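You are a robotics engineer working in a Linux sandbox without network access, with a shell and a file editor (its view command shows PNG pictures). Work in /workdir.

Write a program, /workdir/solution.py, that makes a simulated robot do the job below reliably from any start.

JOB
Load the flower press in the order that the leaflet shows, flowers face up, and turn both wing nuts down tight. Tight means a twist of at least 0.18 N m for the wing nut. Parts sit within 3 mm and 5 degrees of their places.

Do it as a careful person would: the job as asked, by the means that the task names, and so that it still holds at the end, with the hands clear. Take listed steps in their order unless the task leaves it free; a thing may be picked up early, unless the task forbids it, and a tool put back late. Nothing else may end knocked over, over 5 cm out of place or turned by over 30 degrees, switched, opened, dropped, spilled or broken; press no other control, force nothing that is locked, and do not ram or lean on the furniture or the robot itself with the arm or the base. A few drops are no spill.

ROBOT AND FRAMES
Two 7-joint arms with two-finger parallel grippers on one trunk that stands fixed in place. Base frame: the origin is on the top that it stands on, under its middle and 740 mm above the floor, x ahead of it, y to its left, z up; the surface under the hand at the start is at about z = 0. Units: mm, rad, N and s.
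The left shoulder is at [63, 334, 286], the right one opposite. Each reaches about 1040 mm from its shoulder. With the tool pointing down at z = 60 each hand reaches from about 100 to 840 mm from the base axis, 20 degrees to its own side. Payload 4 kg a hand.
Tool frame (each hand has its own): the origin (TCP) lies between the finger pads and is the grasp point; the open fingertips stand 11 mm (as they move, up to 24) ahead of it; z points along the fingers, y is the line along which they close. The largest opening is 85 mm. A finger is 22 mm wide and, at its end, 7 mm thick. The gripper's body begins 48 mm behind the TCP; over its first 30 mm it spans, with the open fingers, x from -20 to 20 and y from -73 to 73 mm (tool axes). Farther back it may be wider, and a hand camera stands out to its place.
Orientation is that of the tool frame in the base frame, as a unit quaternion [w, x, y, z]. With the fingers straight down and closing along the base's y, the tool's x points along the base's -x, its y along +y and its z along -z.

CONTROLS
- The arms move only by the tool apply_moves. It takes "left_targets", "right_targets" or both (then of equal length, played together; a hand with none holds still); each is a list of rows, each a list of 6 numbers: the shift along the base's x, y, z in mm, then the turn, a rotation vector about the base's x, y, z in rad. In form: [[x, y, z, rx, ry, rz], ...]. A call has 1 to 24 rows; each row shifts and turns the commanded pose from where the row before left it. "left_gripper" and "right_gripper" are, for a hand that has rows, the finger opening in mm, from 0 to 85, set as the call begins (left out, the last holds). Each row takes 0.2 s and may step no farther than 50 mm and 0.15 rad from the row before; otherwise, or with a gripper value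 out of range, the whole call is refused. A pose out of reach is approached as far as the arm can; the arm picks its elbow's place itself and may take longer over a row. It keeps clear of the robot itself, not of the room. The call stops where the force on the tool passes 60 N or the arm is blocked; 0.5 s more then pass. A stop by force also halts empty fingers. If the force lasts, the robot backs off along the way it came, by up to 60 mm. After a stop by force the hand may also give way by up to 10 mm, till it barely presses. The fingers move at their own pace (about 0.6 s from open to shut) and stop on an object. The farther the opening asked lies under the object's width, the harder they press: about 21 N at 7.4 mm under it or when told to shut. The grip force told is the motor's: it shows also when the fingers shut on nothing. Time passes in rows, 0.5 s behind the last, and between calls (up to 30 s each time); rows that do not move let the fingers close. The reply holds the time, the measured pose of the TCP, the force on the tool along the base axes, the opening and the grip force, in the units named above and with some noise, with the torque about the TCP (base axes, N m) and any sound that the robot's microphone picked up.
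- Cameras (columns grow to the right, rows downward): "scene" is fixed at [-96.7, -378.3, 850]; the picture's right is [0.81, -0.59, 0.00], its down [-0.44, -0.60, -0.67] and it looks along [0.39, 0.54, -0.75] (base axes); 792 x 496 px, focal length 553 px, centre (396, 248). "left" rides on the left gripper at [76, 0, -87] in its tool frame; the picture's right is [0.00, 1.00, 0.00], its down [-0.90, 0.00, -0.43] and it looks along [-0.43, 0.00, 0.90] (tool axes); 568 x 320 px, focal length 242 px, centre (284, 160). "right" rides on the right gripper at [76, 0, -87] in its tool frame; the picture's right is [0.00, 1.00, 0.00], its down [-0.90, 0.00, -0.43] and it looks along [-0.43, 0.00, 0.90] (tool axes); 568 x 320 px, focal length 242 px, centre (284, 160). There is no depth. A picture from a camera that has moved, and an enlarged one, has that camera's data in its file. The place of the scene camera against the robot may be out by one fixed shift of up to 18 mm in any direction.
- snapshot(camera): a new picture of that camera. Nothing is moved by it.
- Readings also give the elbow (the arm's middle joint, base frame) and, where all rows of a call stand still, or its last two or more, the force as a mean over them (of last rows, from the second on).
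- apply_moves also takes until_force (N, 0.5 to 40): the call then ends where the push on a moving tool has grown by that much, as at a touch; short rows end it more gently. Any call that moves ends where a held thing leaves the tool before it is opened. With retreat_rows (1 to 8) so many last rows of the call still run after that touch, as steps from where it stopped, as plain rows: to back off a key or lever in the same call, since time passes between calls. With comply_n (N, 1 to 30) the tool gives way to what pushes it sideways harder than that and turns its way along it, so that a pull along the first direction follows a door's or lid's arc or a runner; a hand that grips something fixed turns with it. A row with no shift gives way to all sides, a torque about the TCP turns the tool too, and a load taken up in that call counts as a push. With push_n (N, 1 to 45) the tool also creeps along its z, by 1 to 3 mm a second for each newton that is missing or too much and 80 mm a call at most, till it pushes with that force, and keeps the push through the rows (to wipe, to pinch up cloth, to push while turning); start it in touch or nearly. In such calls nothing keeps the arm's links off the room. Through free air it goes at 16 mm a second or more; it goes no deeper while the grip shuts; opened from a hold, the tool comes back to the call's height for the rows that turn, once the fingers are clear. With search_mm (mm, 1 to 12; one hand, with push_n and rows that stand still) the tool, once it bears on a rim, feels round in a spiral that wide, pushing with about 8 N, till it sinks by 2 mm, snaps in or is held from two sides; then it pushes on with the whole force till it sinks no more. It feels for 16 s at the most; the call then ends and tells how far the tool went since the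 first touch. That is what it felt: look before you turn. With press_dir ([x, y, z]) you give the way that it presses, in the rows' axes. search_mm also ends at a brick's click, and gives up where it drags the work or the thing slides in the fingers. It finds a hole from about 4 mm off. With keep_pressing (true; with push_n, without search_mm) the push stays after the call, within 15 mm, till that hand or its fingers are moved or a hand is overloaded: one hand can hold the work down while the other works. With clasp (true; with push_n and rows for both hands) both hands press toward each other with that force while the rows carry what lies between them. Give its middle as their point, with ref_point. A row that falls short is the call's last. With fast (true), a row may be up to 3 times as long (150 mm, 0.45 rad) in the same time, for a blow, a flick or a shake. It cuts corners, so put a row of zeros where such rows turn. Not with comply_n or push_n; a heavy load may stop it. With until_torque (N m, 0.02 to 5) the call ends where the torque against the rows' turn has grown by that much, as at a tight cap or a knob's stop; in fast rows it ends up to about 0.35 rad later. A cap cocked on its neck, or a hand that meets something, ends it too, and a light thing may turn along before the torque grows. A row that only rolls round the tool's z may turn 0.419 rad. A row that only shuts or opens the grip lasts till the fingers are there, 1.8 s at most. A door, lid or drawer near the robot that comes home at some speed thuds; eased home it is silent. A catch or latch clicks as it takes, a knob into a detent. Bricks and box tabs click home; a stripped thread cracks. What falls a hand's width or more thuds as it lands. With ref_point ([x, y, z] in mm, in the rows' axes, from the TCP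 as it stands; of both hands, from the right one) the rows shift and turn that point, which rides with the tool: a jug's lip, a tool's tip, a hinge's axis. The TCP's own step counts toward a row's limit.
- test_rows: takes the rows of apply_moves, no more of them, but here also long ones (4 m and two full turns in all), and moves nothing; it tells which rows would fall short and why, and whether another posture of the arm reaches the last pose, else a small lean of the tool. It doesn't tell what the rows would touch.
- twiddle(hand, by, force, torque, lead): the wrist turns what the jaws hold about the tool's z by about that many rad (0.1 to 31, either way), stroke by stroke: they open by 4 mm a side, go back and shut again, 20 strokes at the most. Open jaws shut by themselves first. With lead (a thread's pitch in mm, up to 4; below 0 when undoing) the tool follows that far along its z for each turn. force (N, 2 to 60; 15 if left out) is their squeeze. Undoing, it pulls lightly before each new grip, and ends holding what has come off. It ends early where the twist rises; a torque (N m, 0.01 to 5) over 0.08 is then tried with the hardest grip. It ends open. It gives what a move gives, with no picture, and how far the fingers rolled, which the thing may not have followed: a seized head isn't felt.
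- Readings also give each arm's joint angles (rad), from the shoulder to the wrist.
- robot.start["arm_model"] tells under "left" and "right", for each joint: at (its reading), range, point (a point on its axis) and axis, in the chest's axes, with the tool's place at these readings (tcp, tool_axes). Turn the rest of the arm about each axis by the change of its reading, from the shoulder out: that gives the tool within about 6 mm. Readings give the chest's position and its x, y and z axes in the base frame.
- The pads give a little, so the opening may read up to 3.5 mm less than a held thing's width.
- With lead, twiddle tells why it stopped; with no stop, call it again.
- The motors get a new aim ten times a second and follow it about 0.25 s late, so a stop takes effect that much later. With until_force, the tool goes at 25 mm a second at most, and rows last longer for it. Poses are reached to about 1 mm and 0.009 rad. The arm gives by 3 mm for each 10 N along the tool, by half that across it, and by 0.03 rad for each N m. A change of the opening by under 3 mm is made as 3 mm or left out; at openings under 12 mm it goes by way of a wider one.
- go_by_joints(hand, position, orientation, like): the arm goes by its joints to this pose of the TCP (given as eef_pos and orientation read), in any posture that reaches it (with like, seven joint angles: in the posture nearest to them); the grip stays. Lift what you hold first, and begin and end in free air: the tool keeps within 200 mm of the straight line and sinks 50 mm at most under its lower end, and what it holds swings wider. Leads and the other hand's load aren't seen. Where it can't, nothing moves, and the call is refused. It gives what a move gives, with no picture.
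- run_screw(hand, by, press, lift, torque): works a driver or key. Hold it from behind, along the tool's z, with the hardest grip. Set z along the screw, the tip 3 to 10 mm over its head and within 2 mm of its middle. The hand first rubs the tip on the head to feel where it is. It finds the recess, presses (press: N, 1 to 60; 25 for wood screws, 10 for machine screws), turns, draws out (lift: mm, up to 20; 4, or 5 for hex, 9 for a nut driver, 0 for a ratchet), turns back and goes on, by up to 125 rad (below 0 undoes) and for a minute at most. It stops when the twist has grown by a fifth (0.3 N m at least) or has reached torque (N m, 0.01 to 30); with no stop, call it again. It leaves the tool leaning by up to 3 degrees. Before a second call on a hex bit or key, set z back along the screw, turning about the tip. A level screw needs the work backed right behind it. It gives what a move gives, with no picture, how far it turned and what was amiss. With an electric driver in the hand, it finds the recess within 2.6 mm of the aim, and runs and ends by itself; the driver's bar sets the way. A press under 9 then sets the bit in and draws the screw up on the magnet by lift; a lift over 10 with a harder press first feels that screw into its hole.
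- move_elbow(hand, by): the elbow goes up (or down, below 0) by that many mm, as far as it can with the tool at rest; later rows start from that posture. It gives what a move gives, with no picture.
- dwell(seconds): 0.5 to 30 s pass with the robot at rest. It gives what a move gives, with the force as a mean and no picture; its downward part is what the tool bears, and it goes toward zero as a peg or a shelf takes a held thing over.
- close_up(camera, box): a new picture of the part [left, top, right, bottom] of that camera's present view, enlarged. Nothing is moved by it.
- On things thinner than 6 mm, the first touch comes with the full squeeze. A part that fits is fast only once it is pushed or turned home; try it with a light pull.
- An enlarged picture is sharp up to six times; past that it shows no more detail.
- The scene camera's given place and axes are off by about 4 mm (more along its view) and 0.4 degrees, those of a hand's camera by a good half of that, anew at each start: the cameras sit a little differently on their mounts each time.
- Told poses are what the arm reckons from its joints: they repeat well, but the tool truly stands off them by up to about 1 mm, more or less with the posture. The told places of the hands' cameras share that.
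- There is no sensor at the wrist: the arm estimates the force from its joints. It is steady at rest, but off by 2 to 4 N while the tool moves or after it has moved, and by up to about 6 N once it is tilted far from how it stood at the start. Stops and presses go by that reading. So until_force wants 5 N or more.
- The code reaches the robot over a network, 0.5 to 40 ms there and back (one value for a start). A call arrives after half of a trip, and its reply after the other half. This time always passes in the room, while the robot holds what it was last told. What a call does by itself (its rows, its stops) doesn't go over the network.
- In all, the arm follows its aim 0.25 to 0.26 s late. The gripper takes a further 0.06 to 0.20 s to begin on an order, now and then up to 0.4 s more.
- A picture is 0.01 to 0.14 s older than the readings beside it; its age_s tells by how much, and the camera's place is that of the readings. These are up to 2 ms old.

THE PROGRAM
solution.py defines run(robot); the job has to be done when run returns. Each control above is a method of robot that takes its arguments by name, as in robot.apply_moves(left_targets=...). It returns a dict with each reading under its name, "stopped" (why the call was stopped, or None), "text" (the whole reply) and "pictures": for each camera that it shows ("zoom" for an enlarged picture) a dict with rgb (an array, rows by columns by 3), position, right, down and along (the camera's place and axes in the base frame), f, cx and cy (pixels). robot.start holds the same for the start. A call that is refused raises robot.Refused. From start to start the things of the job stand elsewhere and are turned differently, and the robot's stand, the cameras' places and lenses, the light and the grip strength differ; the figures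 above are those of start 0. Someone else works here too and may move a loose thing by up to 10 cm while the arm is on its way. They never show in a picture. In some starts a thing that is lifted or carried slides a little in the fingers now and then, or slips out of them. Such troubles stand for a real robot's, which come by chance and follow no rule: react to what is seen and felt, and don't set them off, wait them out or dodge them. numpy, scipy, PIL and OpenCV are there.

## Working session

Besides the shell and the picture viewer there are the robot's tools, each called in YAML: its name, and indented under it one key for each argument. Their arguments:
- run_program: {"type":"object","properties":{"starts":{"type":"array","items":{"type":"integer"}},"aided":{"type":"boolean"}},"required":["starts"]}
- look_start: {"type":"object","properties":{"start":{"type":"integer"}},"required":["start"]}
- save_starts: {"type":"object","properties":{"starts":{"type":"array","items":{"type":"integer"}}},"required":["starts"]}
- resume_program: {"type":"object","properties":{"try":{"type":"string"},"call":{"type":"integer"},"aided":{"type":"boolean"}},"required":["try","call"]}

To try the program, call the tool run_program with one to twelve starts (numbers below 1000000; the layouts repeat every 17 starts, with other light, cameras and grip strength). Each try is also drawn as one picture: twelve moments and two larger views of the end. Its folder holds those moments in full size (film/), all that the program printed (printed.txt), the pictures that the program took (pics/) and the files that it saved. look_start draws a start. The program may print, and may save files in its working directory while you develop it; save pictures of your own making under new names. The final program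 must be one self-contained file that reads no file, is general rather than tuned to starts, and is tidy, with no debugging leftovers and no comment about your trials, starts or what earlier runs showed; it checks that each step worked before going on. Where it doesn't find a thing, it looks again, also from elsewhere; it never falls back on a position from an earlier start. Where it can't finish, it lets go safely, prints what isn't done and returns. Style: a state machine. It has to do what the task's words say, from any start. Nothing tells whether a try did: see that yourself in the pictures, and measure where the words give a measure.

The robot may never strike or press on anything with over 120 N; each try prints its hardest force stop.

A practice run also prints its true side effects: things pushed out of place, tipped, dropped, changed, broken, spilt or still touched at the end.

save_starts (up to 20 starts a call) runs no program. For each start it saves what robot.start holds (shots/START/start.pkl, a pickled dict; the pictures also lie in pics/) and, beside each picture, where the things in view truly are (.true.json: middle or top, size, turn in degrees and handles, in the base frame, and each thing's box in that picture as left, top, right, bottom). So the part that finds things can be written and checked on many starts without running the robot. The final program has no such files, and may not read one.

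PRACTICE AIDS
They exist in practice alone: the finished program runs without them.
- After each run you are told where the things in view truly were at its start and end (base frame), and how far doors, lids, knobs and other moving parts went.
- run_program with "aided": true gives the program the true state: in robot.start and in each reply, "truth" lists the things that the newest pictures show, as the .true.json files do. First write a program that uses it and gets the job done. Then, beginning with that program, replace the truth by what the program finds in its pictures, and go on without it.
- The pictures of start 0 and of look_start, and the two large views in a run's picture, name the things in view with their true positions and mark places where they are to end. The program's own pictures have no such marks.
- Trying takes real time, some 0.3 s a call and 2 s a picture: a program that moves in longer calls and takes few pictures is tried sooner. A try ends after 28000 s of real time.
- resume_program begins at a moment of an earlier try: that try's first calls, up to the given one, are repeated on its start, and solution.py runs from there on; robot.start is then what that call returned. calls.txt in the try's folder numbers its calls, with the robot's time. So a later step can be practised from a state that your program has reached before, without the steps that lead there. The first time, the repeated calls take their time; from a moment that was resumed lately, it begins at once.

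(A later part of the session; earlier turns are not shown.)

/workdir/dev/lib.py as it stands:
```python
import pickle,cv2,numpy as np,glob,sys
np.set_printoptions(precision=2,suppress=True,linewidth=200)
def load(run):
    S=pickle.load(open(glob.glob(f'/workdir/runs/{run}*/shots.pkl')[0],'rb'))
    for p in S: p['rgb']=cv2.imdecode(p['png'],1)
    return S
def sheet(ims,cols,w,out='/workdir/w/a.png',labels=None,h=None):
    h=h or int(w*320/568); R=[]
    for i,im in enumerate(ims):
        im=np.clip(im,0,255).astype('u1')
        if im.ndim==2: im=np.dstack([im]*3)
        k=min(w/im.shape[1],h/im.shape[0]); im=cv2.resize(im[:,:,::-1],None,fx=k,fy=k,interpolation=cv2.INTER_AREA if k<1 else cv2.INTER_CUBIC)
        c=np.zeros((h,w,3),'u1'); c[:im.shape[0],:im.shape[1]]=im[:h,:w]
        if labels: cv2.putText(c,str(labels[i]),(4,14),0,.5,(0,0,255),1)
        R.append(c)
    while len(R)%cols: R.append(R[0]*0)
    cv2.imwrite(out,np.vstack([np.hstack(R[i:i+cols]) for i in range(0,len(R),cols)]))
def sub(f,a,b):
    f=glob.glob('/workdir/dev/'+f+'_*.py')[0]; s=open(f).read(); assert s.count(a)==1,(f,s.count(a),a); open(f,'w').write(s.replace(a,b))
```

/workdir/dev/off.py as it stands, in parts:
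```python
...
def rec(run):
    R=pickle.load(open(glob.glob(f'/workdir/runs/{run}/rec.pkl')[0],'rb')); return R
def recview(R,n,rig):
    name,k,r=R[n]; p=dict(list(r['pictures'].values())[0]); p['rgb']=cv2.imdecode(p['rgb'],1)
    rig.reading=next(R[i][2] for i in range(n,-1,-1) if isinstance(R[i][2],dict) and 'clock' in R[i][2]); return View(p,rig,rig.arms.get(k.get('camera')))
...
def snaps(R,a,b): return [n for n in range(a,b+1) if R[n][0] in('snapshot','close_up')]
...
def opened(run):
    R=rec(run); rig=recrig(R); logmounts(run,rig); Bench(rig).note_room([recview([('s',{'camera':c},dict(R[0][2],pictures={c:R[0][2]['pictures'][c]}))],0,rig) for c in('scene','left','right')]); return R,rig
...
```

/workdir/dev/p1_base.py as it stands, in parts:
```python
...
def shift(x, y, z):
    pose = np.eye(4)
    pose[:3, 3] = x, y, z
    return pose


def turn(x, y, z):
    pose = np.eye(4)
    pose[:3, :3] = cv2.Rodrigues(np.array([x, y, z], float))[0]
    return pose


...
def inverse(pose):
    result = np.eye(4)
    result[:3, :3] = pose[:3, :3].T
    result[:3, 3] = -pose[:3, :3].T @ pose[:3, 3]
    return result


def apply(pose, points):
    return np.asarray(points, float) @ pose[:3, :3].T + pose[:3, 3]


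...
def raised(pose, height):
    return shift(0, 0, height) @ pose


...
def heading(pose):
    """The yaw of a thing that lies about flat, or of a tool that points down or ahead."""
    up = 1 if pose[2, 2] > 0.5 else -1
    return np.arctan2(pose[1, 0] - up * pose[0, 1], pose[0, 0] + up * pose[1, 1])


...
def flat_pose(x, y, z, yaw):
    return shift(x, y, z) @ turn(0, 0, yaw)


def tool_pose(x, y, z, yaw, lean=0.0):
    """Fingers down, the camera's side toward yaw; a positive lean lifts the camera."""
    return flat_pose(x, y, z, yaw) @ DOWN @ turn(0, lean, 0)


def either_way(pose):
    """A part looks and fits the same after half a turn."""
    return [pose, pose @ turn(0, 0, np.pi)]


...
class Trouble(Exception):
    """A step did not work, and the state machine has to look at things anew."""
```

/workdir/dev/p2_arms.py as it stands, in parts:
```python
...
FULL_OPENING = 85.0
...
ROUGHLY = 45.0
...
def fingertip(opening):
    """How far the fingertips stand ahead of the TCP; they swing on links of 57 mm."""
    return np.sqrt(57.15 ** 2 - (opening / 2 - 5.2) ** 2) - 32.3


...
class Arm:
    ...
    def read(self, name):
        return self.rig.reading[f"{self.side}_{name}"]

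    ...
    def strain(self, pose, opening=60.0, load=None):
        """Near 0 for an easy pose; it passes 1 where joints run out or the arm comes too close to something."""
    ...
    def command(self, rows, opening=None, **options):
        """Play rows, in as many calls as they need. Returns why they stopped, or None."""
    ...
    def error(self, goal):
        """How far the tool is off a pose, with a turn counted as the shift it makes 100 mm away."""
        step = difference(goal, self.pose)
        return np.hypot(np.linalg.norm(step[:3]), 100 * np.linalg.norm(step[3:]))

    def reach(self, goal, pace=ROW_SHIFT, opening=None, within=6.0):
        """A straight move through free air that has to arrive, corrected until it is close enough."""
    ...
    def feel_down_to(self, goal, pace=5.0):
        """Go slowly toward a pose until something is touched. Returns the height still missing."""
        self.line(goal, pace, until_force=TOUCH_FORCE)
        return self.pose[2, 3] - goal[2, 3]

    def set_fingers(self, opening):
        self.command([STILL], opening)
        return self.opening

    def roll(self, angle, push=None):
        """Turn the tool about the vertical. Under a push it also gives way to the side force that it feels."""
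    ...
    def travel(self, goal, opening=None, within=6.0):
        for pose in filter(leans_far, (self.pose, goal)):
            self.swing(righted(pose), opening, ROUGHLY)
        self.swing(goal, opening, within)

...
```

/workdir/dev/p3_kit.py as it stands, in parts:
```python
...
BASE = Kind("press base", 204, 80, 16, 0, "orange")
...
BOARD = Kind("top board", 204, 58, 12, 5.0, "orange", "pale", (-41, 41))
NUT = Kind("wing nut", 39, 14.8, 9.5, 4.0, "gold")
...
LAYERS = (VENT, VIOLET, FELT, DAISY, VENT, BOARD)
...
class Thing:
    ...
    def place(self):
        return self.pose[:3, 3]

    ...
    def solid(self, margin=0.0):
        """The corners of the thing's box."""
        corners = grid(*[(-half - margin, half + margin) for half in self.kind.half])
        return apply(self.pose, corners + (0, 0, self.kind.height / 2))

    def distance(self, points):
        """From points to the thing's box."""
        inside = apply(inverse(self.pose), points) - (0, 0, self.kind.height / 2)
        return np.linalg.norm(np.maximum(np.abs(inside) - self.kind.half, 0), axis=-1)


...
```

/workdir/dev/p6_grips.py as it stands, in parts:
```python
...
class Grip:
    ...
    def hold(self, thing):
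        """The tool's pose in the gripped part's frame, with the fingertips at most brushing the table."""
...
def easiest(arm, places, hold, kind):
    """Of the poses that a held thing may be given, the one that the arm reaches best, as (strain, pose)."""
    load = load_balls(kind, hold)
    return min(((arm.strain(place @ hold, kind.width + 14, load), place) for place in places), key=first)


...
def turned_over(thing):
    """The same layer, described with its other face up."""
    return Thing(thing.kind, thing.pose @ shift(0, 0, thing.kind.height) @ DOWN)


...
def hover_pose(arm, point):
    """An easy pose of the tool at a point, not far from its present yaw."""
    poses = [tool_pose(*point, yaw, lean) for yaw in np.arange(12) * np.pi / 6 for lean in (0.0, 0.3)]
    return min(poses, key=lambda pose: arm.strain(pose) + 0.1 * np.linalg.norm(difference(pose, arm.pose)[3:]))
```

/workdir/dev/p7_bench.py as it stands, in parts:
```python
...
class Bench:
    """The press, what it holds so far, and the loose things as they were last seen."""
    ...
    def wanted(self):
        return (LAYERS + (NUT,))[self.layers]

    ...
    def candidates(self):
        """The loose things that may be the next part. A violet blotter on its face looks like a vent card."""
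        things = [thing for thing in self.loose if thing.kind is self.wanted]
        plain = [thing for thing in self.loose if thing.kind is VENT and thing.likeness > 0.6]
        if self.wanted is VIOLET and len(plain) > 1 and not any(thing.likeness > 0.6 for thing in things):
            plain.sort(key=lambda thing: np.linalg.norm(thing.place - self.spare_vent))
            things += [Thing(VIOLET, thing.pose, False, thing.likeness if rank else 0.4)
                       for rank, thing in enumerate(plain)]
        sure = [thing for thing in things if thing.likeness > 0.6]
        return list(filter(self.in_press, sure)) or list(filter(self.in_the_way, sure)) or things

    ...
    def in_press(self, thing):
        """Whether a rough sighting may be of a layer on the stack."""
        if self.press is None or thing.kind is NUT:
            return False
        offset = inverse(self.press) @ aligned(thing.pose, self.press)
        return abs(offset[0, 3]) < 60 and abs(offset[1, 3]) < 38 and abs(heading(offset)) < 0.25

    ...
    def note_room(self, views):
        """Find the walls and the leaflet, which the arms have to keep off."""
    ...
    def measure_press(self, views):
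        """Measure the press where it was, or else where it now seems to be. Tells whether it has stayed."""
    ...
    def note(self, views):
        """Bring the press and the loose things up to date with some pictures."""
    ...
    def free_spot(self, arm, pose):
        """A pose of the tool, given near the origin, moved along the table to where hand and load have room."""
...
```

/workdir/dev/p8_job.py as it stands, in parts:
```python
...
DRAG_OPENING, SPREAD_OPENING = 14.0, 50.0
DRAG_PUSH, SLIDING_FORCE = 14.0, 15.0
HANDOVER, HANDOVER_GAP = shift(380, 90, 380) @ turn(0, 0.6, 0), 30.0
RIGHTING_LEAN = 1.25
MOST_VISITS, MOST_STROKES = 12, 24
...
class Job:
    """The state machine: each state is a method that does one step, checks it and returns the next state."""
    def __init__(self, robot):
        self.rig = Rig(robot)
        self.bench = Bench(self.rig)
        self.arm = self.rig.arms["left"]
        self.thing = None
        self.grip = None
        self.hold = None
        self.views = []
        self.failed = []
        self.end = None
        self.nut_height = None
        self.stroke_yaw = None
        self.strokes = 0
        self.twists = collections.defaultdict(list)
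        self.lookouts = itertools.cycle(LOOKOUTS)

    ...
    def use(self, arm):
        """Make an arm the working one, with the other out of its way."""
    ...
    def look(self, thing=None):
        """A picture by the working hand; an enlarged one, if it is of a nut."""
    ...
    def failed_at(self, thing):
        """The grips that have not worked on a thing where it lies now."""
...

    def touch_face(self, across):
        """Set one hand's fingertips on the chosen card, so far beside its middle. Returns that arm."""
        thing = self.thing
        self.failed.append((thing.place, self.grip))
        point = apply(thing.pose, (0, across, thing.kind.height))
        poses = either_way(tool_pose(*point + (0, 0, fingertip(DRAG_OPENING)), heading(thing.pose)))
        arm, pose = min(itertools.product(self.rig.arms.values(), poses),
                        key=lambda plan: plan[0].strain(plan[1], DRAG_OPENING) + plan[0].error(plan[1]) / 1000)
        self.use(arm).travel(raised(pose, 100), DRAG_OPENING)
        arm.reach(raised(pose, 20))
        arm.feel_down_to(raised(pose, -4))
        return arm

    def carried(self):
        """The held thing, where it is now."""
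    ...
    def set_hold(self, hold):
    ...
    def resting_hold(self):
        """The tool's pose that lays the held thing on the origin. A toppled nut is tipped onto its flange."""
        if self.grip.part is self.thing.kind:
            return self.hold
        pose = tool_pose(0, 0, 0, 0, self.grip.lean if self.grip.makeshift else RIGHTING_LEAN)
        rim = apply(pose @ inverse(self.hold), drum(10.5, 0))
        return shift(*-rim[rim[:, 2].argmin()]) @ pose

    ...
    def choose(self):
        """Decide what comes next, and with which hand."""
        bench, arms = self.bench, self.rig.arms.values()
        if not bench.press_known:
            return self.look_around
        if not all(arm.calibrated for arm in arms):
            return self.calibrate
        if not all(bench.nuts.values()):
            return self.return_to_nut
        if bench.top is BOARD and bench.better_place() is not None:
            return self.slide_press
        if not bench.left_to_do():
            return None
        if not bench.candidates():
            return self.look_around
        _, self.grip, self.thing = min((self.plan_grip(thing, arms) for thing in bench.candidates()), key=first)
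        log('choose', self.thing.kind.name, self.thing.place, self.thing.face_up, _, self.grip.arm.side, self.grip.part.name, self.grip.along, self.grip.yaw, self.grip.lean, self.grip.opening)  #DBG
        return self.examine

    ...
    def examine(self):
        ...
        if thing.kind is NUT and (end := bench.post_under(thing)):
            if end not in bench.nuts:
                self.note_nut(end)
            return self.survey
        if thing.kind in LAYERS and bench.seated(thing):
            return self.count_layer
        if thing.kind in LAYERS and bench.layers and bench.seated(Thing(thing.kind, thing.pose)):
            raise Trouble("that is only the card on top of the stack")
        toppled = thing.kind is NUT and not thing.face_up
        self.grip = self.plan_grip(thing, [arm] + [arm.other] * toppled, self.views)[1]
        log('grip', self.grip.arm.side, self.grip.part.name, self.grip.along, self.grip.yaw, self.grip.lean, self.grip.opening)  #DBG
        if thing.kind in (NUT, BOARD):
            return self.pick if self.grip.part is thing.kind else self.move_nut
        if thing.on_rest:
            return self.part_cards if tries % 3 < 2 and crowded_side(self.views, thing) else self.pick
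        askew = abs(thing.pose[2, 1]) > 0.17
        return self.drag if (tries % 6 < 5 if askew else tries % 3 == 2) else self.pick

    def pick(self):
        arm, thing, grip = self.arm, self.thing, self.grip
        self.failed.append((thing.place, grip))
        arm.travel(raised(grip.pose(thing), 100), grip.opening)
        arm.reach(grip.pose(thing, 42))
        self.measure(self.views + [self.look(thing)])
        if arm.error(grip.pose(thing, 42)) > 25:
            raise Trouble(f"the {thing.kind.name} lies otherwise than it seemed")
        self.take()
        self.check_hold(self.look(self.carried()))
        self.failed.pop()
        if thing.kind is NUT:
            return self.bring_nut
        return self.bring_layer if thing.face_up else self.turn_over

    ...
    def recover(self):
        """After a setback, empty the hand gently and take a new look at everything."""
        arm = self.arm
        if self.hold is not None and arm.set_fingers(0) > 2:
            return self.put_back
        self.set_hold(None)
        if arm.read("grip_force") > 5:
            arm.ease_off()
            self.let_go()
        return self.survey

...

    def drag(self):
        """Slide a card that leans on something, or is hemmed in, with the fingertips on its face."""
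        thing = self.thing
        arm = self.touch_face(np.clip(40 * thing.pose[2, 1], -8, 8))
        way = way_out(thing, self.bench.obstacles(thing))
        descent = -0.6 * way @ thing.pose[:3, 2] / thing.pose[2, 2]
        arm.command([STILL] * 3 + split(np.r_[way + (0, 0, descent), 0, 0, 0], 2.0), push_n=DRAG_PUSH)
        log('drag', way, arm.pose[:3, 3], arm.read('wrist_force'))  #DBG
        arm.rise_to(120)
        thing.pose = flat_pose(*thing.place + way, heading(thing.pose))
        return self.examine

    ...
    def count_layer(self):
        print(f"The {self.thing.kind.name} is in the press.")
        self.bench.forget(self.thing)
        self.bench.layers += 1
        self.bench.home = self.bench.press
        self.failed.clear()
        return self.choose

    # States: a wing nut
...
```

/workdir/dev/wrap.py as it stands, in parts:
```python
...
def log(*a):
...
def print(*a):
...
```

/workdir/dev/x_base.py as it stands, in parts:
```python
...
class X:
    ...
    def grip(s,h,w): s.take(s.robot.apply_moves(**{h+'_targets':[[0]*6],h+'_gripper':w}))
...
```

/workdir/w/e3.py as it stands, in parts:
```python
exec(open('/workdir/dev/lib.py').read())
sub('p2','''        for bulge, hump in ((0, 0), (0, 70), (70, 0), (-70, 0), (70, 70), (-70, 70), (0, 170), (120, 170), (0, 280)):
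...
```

View /workdir/w/a.png

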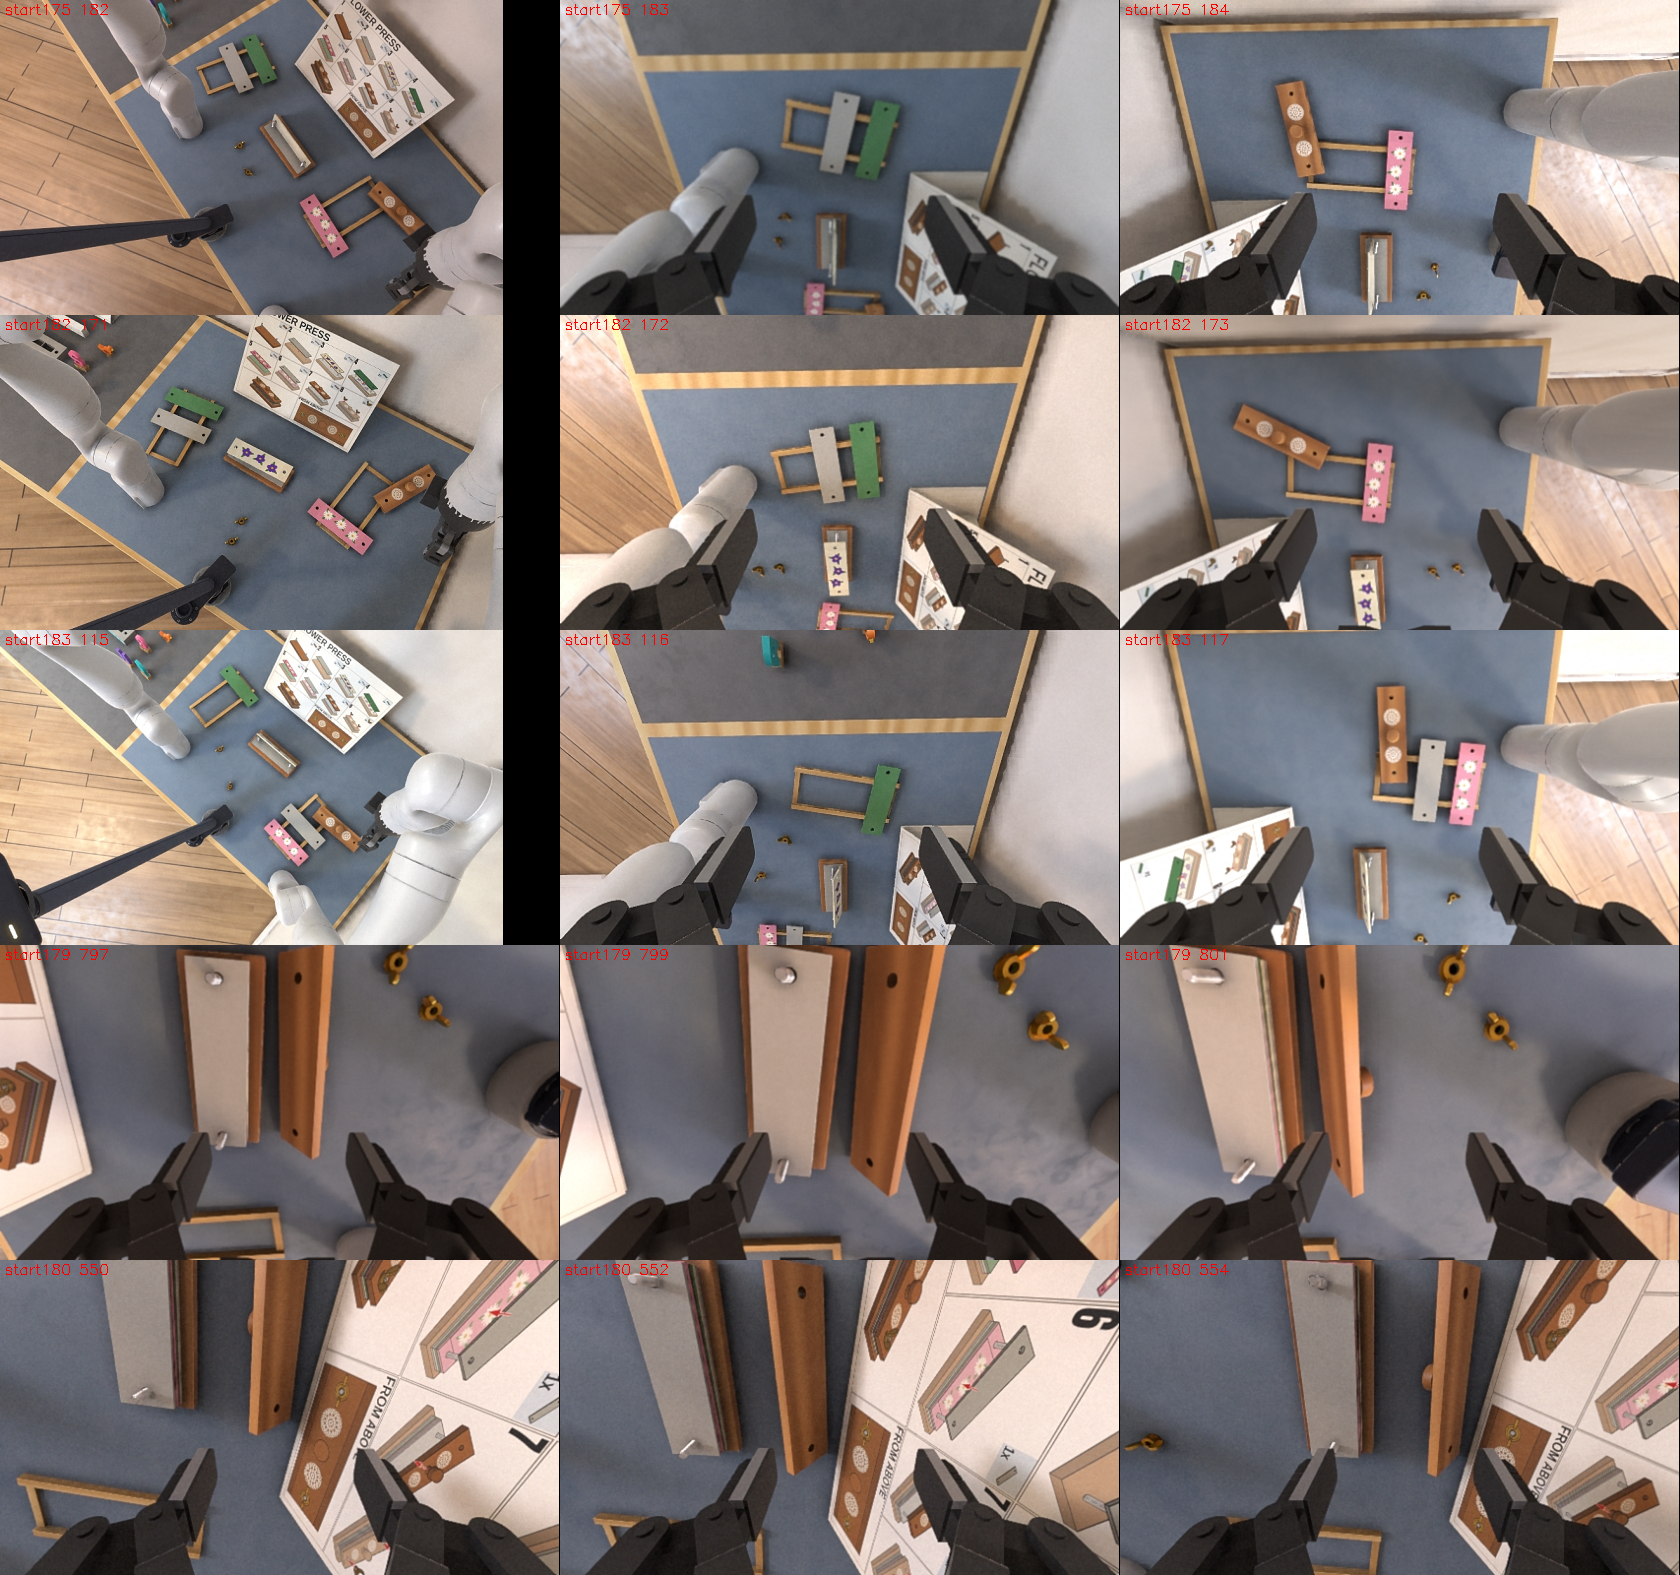

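```bash
cd /workdir; for r in 021 022 023 027 030 032; do for d in runs/${r}_start*; do awk -v d=$(basename $d) '/STATE/{st=$NF} /Setback/ && (/left the/ || /slid/ || /lie well/){ $1="";$2="";$3="";$4=""; print d, st, substr($0,1,90)}' $d/log.txt; done; done | sed 's/stopped in row [0-9]* ([a-z]* hand)://' | cut -c1-120
```

```text
021_start0 bring_layer     the right hand  the held thing left the tool
021_start0 bring_layer     the right hand  the held thing left the tool
021_start13 thread_layer     the left hand  the held thing left the tool
021_start13 thread_layer     the left hand  the held thing left the tool
021_start15 bring_layer     the vent card does not lie well in the fingers
021_start15 bring_layer     the vent card does not lie well in the fingers
021_start15 bring_layer     the right hand  the held thing left the tool
021_start15 bring_layer     the right hand  the held thing left the tool
021_start15 bring_layer     the vent card does not lie well in the fingers
021_start15 thread_layer     the vent card has left the fingers
022_start33 bring_nut     the right hand  the held thing left the tool
022_start33 pick     the left hand  the held thing left the tool
023_start13 bring_layer     the right hand  the held thing left the tool
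023_start13 bring_nut     the right hand  the held thing left the tool
027_start140 bring_layer     the right hand  the held thing left the tool
027_start140 bring_layer     the right hand  the held thing left the tool
027_start144 bring_layer     the right hand  the held thing left the tool
027_start144 bring_layer     the vent card does not lie well in the fingers
030_start154 bring_layer     the left hand  the held thing left the tool
030_start154 bring_layer     the left hand  the held thing left the tool
030_start154 bring_layer     the left hand  the held thing left the tool
030_start154 bring_nut     the right hand  the held thing left the tool
030_start157 thread_layer     the vent card has left the fingers
030_start160 check_press     the right hand  the held thing left the tool
030_start160 bring_layer     the left hand  the held thing left the tool
030_start160 bring_layer     the right hand  the held thing left the tool
030_start162 thread_layer     the right hand  the held thing left the tool
030_start162 pick     the right hand  the held thing left the tool
030_start162 bring_layer     the left hand  the held thing left the tool
030_start162 bring_layer     the right hand  the held thing left the tool
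032_start171 thread_layer     the right hand  the held thing left the tool
032_start172 pick     the right hand  the held thing left the tool
032_start173 bring_layer     the right hand  the held thing left the tool
```

```bash
cd /workdir; cat > w/e1.py <<'E'
exec(open('/workdir/dev/lib.py').read())
sub('p8','''DRAG_PUSH, SLIDING_FORCE = 14.0, 15.0
''','''DRAG_PUSH, SLIDING_FORCE = 14.0, 15.0
BESIDE_KNOB, TIPPING_SLOPE = 30.0, 1.05
''')
sub('p8','''        self.failed = []
        self.end = None
''','''        self.failed = []
        self.lost_over_press = False
        self.end = None
''')
sub('p8','''    def touch_face(self, across):
        """Set one hand's fingertips on the chosen card, so far beside its middle. Returns that arm."""
        thing = self.thing
        self.failed.append((thing.place, self.grip))
        point = apply(thing.pose, (0, across, thing.kind.height))
        poses = either_way(tool_pose(*point + (0, 0, fingertip(DRAG_OPENING)), heading(thing.pose)))
        arm, pose = min(itertools.product(self.rig.arms.values(), poses),
                        key=lambda plan: plan[0].strain(plan[1], DRAG_OPENING) + plan[0].error(plan[1]) / 1000)
        self.use(arm).travel(raised(pose, 100), DRAG_OPENING)
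        arm.reach(raised(pose, 20))
        arm.feel_down_to(raised(pose, -4))
        return arm
''','''    def lower_tips(self, point, opening):
        """Feel down to a point of the chosen layer with the handier arm. Returns the height still missing."""
        self.failed.append((self.thing.place, self.grip))
        poses = either_way(tool_pose(*point + (0, 0, fingertip(0)), heading(self.thing.pose)))
        arm, pose = min(itertools.product(self.rig.arms.values(), poses),
                        key=lambda plan: plan[0].strain(plan[1], opening) + plan[0].error(plan[1]) / 1000)
        self.use(arm).travel(raised(pose, 110), opening)
        arm.reach(raised(pose, 70))
        return arm.feel_down_to(pose)

    def touch_face(self, across):
        """Set one hand's fingertips on the chosen card, so far beside its middle. Returns that arm."""
        self.lower_tips(apply(self.thing.pose, (0, across, 0)), DRAG_OPENING)
        return self.arm

    def pinch_faces(self, opening, depth):
        """Lift a layer that stands on a long edge by its faces, if the fingers find it."""
        layer = self.thing if self.thing.face_up else turned_over(self.thing)
        pose = max(either_way(layer.pose), key=lambda way: way[2, 1])
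        on_edge = np.array([BESIDE_KNOB, layer.kind.width / 2, layer.kind.height / 2])
        edge = apply(pose, on_edge)
        missing = self.lower_tips(edge - (0, 0, depth), opening)
        log('pinch', missing, edge, self.arm.pose[:3, 3])  #DBG
        if missing < depth / 2 and self.arm.set_fingers(0) > 2:
            log('pinched', self.arm.opening, self.arm.read('wrist_force'))  #DBG
            upright = flat_pose(*edge, heading(pose)) @ turn(np.pi / 2, 0, 0) @ shift(*-on_edge)
            self.set_hold(inverse(upright) @ self.arm.pose)
            self.arm.reach(raised(self.arm.pose, 60), pace=10.0)
''')
sub('p8','''        """The tool's pose that lays the held thing on the origin. A toppled nut is tipped onto its flange."""
        if self.grip.part is self.thing.kind:
''','''        """The tool's pose that lays the held thing on the origin. What was toppled is tipped onto its underside."""
        if self.thing.kind in LAYERS and self.hold[1, 2] < -0.9:
            return turn(TIPPING_SLOPE, 0, 0) @ shift(0, self.thing.kind.width / 2, 0) @ self.hold
        if self.grip.part is self.thing.kind:
''')
sub('p8','''        if not bench.candidates():
            return self.look_around
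        _, self.grip''','''        if self.lost_over_press and not any(bench.in_press(thing) and thing.likeness > 0.6
                                            and not self.failed_at(thing) for thing in bench.candidates()):
            return self.feel_press
        if not bench.candidates():
            return self.look_around
        _, self.grip''')
sub('p8','''        toppled = thing.kind is NUT and not thing.face_up
''','''        slope = abs(thing.pose[2, 1])
        if thing.kind in LAYERS and slope > (0.64 if thing.kind is BOARD or tries % 2 else 0.87):
            return self.lay_flat
        toppled = thing.kind is NUT and not thing.face_up
''')
sub('p8','''        askew = abs(thing.pose[2, 1]) > 0.17
        return self.drag if (tries % 6 < 5 if askew else tries % 3 == 2) else self.pick
''','''        return self.drag if (tries % 6 < 5 if slope > 0.17 else tries % 3 == 2) else self.pick
''')
sub('p8','''        arm.reach(grip.pose(thing, 42))
''','''        arm.reach(grip.pose(thing, 42), pace=20.0)
''')
sub('p8','''            return self.put_back
        self.set_hold(None)
        if arm.read''','''            return self.put_back
        if self.hold is not None and self.thing.kind in LAYERS:
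            self.lost_over_press |= Thing(BASE, self.bench.press).distance(self.carried().place * (1, 1, 0)) < 30
        self.set_hold(None)
        if arm.read''')
sub('p8','''    def drag(self):
''','''    def feel_press(self):
        """A layer that fell over the press may stand against the posts, where it is hard to see: feel for it."""
        arm, bench = self.use(self.arm), self.bench
        arm.travel(hover_pose(arm, apply(bench.press, (0, 0, 185))), FULL_OPENING, ROUGHLY)
        if not bench.measure_press([self.look()]):
            return self.choose
        self.lost_over_press = False
        self.thing = Thing(bench.wanted, raised(bench.seat, bench.wanted.width / 2) @ turn(np.pi / 2, 0, 0))
        self.pinch_faces(FULL_OPENING, 38.0)
        return self.recover

    def lay_flat(self):
        """A layer leans too steeply to be gripped across: take it by its faces, to tip it over on a free place."""
        self.pinch_faces(SPREAD_OPENING, 20.0)
        return self.recover

    def drag(self):
''')
sub('p8','''        self.bench.home = self.bench.press
        self.failed.clear()
''','''        self.bench.home = self.bench.press
        self.failed.clear()
        self.lost_over_press = False
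''')
sub('p7','''thing.likeness if rank else 0.4)''','''thing.likeness if rank else 0.0)''')
E
python3 w/e1.py; cat dev/mkresume.py; cat dev/wrap.py; cat dev/build.sh; for s in 175 182 183 179 180; do grep -n "DROP" runs/033_start$s/log.txt | tail -4; done
```

```text
# mkresume.py RUN LAYERS STOP_AT -> dev/res.py: goes on from a resumed moment with known calibration
exec(open('/workdir/dev/off.py').read())
import re
run,layers,stop=sys.argv[1],int(sys.argv[2]),int(sys.argv[3])
R=rec(run); rig=recrig(R); logmounts(run,rig)
l=[l for l in open(f'/workdir/runs/{run}/log.txt') if ' calibrate ' in l and 'STATE' not in l][-1]
p=np.array(re.findall(r'\[([^\]]*)\]',l)[0].split(),float)
l=[l for l in open(f'/workdir/runs/{run}/log.txt') if re.match(r' *\d+ +\d+ press ',l)][0]
yaw=np.radians(float(l.split(']')[1].split()[0]))
pics={k:{'f':v['f'],'cx':v['cx'],'cy':v['cy']} for k,v in R[0][2]['pictures'].items()}
open('/workdir/dev/res.py','w').write(f'''
def run(robot):
    robot.start = dict(robot.start, arm_model={R[0][2]['arm_model']!r}, pictures={{k: dict(v, rgb=np.zeros((320, 568, 3))) for k, v in {pics!r}.items()}})
    job = Job(robot); b = job.bench
    for s, m in {({s:a.mount.tolist() for s,a in rig.arms.items()})!r}.items():
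        job.rig.arms[s].mount = np.array(m); job.rig.arms[s].calibrated = True
    b.press = flat_pose(*{p.tolist()!r}, {float(yaw)!r}); b.press_known = True; b.layers = {layers}; b.home = b.press
    def begin():
        b.note_room([look(job.rig, arm) for arm in (None, *job.rig.arms.values())])
        for arm in job.rig.arms.values(): arm.rise_to(200)
        return job.survey
    job.begin = begin
    choose = job.choose
    job.choose = lambda: None if b.layers >= {stop} else choose()
    job.run(); job.leave()
''')


import builtins, pickle, time, traceback
np.set_printoptions(precision=2, suppress=True, linewidth=250)
LOG = []; REC = []; NOW = {'clock': 0, 'n': 0, 't0': time.time()}
def log(*a):
    a = ['%.2f' % x if isinstance(x, (float, np.floating)) else str(x) for x in a]
    LOG.append('%4d %4.0f ' % (NOW['n'], NOW['clock']) + ' '.join(a))
def print(*a):
    log('PRINT', *a)
    if not str(a[0]).startswith(('The ', 'A wing')) or 'loaded' in a[0]:
        NOW['p'] = NOW.get('p', 0) + 1
        if NOW['p'] < 5 or not a[0].startswith('Setback'): builtins.print('%.0f' % NOW['clock'], str(a[0])[:90])
def slim(r):
    r = dict(r); r['pictures'] = {k: dict(p, rgb=cv2.imencode('.png', np.asarray(p['rgb']))[1]) for k, p in r.get('pictures', {}).items()}
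    return r
class Spy:
    def __init__(s, robot): s.robot = robot; s.start = robot.start; s.Refused = robot.Refused; REC.append(('start', {}, slim(robot.start)))
    def __getattr__(s, name):
        def call(**k):
            NOW['n'] += 1
            try: r = getattr(s.robot, name)(**k)
            except s.Refused as e: REC.append((name, k, str(e))); log('REFUSED', name, e); raise
            REC.append((name, k, slim(r))); NOW['clock'] = r.get('clock', NOW['clock'])
            if r.get('stopped'): log('STOP', name, r['stopped'][:150])
            for l in r['text'].split('\n'):
                if 'sound' in l or 'microphone' in l or 'heard' in l: log('SOUND', l[:150])
            return r
        return call
_run = run
def run(robot):
    try: _run(Spy(robot))
    except Exception: t = traceback.format_exc(); log(t); builtins.print(t[-700:])
    log('wall %.0f' % (time.time() - NOW['t0']))
    open('log.txt', 'w').write('\n'.join(LOG) + '\n'); pickle.dump(REC, open('rec.pkl', 'wb'))
# build.sh [final | extra dev file]
cd /workdir
if [ "$1" = final ]; then cat dev/p[1-8]*_*.py | grep -v '#DBG$' > solution.py
else cat dev/p[1-8]*_*.py $1 dev/wrap.py > solution.py; fi
python3 -m py_compile solution.py && wc -l solution.py
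24:  83  110 DROP vent card [ -2.28 -45.    83.02]
78: 173  214 DROP violet blotter [  0.85 -14.    73.09]
24:  92  126 DROP vent card [-7.68 22.   75.86]
66: 163  200 DROP violet blotter [-2.86  3.   95.71]
49: 107  133 DROP violet blotter [-2.77 -8.   83.2 ]
24:  82  109 DROP vent card [ 2.64 32.   79.51]
84: 192  238 DROP violet blotter [  5.08 -45.    95.1 ]
211: 394  468 DROP vent card [-5.29  8.   86.12]
430: 786  898 DROP top board [-4.05 32.   97.41]
41: 101  132 DROP vent card [ 1.42 32.   86.54]
121: 226  274 DROP felt pad [ 6.33 32.   92.12]
211: 403  480 DROP daisy blotter [ 1.83 45.   88.72]
298: 535  631 DROP top board [ -0.57 -22.    92.56]
```

```bash
cd /workdir; python3 - <<'E'
exec(open('/workdir/dev/off.py').read())
seeds=[]
for s in (175,179,180,182,183):
    st=rec(f'033_start{s}')[0][2]
    seeds.append(int(abs(st['left_eef_pos'][0] * 10 + st['right_eef_pos'][1] * 1000)))
print(seeds)
open('dev/drop4.py','w').write(f'''

# dev only: drop layers right over the press; no nuts
_bring_layer = Job.bring_layer; _choose = Job.choose
DROPPED = collections.Counter()
def bring_layer(self):
    key = self.bench.layers
    seed = int(abs(self.rig.robot.start['left_eef_pos'][0] * 10 + self.rig.robot.start['right_eef_pos'][1] * 1000))
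    old = seed in {seeds}
    if key in np.random.default_rng(seed).permutation(6)[:4 if old else 6] and DROPPED[key] < 1:
        DROPPED[key] += 1
        rng = np.random.default_rng(seed + 1 + key)
        step = rng.uniform(-8, 8), rng.choice([-1, 1]) * rng.choice([3, 8, 14, 22, 32, 45] if old else [1, 3, 5, 8, 12, 18]), rng.uniform(72, 98)
        s, above = easiest(self.arm, either_way(self.bench.press @ shift(*step) @ turn(0, 0, rng.uniform(-.06, .06))), self.hold, self.thing.kind)
        if s < 1.5:
            self.arm.travel(raised(above, 20) @ self.hold, within=ROUGHLY)
            self.arm.reach(above @ self.hold)
            log('DROP', self.thing.kind.name, np.array(step))
            self.arm.command([[0, 0, 0, 0, 0, 0]] * 2, self.arm.opening + 4)
            self.arm.command([[0, 0, 15, 0, 0, 0]] * 2)
            self.arm.set_fingers(80)
            self.arm.command([[0, 0, 15, 0, 0, 0]] * 2)
            raise Trouble('dropped on purpose')
    return _bring_layer(self)
def choose(self):
    t = [(t['name'][:5], t['centre'], t['yaw'], t['tilt']) for t in self.rig.reading.get('truth') or [] if t['name'] == self.bench.wanted.name]
    log('truth', t)
    return None if self.bench.layers == 6 else _choose(self)
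Job.bring_layer, Job.choose = bring_layer, choose
''')
E
sh dev/build.sh dev/drop4.py; cat dev/fake.py | head -30
```

```text
[58929, 234134, 491, 61077, 221332]
2351 solution.py
# smoke test: replays a recording (dev/fake.py RUN) as far as the calls agree
import sys,pickle,cv2,numpy as np,types
src=open('/workdir/solution.py').read(); G={}; exec(compile(src,'/workdir/solution.py','exec'),G)
st=pickle.load(open('/workdir/shots/11/start.pkl','rb')); st.pop('truth',None)
class R:
    class Refused(Exception): pass
    start=st
    def __init__(s): s.n=0
    def __getattr__(s,name):
        def f(**k):
            s.n+=1
            if s.n>60: raise KeyError('enough')
            return dict(st,stopped=None)
        return f
J=G['Job'](R()); G['Arm'].travel=lambda *a,**k:None; G['Arm'].reach=lambda *a,**k:None
J.begin(); J.survey()
for a in J.rig.arms.values(): a.calibrated=True
print(J.choose()); print(J.examine()); J.bench.layers=6; print(J.choose()); print('\n'.join(G['LOG']))
```

```bash
cd /workdir; cat > w/t7.py <<'E'
exec(open('/workdir/dev/off.py').read())
R,rig=opened('033_start179')
job=Job(types.SimpleNamespace(start=R[0][2],Refused=KeyError)); job.rig=rig; job.bench=b=Bench(rig); job.arm=rig.arms['left']
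V=[recview(R,n,rig) for n in snaps(R,789,794)]
b.note_room(V); b.layers=5; b.press=flat_pose(351.07,78.14,0,np.radians(104)); b.press_known=True; b.note(V)
job.thing=Thing(BOARD,flat_pose(269.1,51.9,23.4,np.radians(107.7))@turn(-.92,0,0),False)
class A: pass
def lower(point,opening):
    print('tips',point); 
    rig.reading=dict(rig.reading); p=tool_pose(*point+(0,0,24.6),heading(job.thing.pose))
    rig.reading['left_eef_pos']=p[:3,3]; rig.reading['left_orientation']=np.roll(Rotation.from_matrix(p[:3,:3]).as_quat(),1); return 0
job.lower_tips=lower; job.arm.set_fingers=lambda o:12; job.arm.reach=lambda *a,**k:None
job.pinch_faces(50,20); print(job.hold); print(job.carried().solid()); h=job.resting_hold(); print(h, Thing(BOARD,h@inverse(job.hold)).solid())
t=time.time(); p=b.free_spot(job.arm,h); print(p,job.arm.strain(p),time.time()-t)
E
python3 w/t7.py
```

```text
tips [272.17  84.37  30.11]
[[ 1.   0.   0.  30. ]
 [ 0.  -0.  -1.  33.6]
 [-0.   1.  -0.   6. ]
 [ 0.   0.   0.   1. ]]
[[306.58 -43.21  -7.89]
 [318.02 -39.56  -7.89]
 [306.58 -43.21  50.11]
 [318.02 -39.56  50.11]
 [244.56 151.14  -7.89]
 [255.99 154.79  -7.89]
 [244.56 151.14  50.11]
 [255.99 154.79  50.11]]
[[ 1.    0.    0.   30.  ]
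 [ 0.   -0.87 -0.5  25.94]
 [-0.    0.5  -0.87 57.29]
 [ 0.    0.    0.    1.  ]] [[-102.      0.      0.  ]
 [-102.    -10.41    5.97]
 [-102.     28.86   50.31]
 [-102.     18.45   56.28]
 [ 102.      0.      0.  ]
 [ 102.    -10.41    5.97]
 [ 102.     28.86   50.31]
 [ 102.     18.45   56.28]]
[[ -0.87  -0.43  -0.25 442.69]
 [ -0.5    0.75   0.43 291.63]
 [ -0.     0.5   -0.87  57.29]
 [  0.     0.     0.     1.  ]] 0.0 4.447060585021973
```

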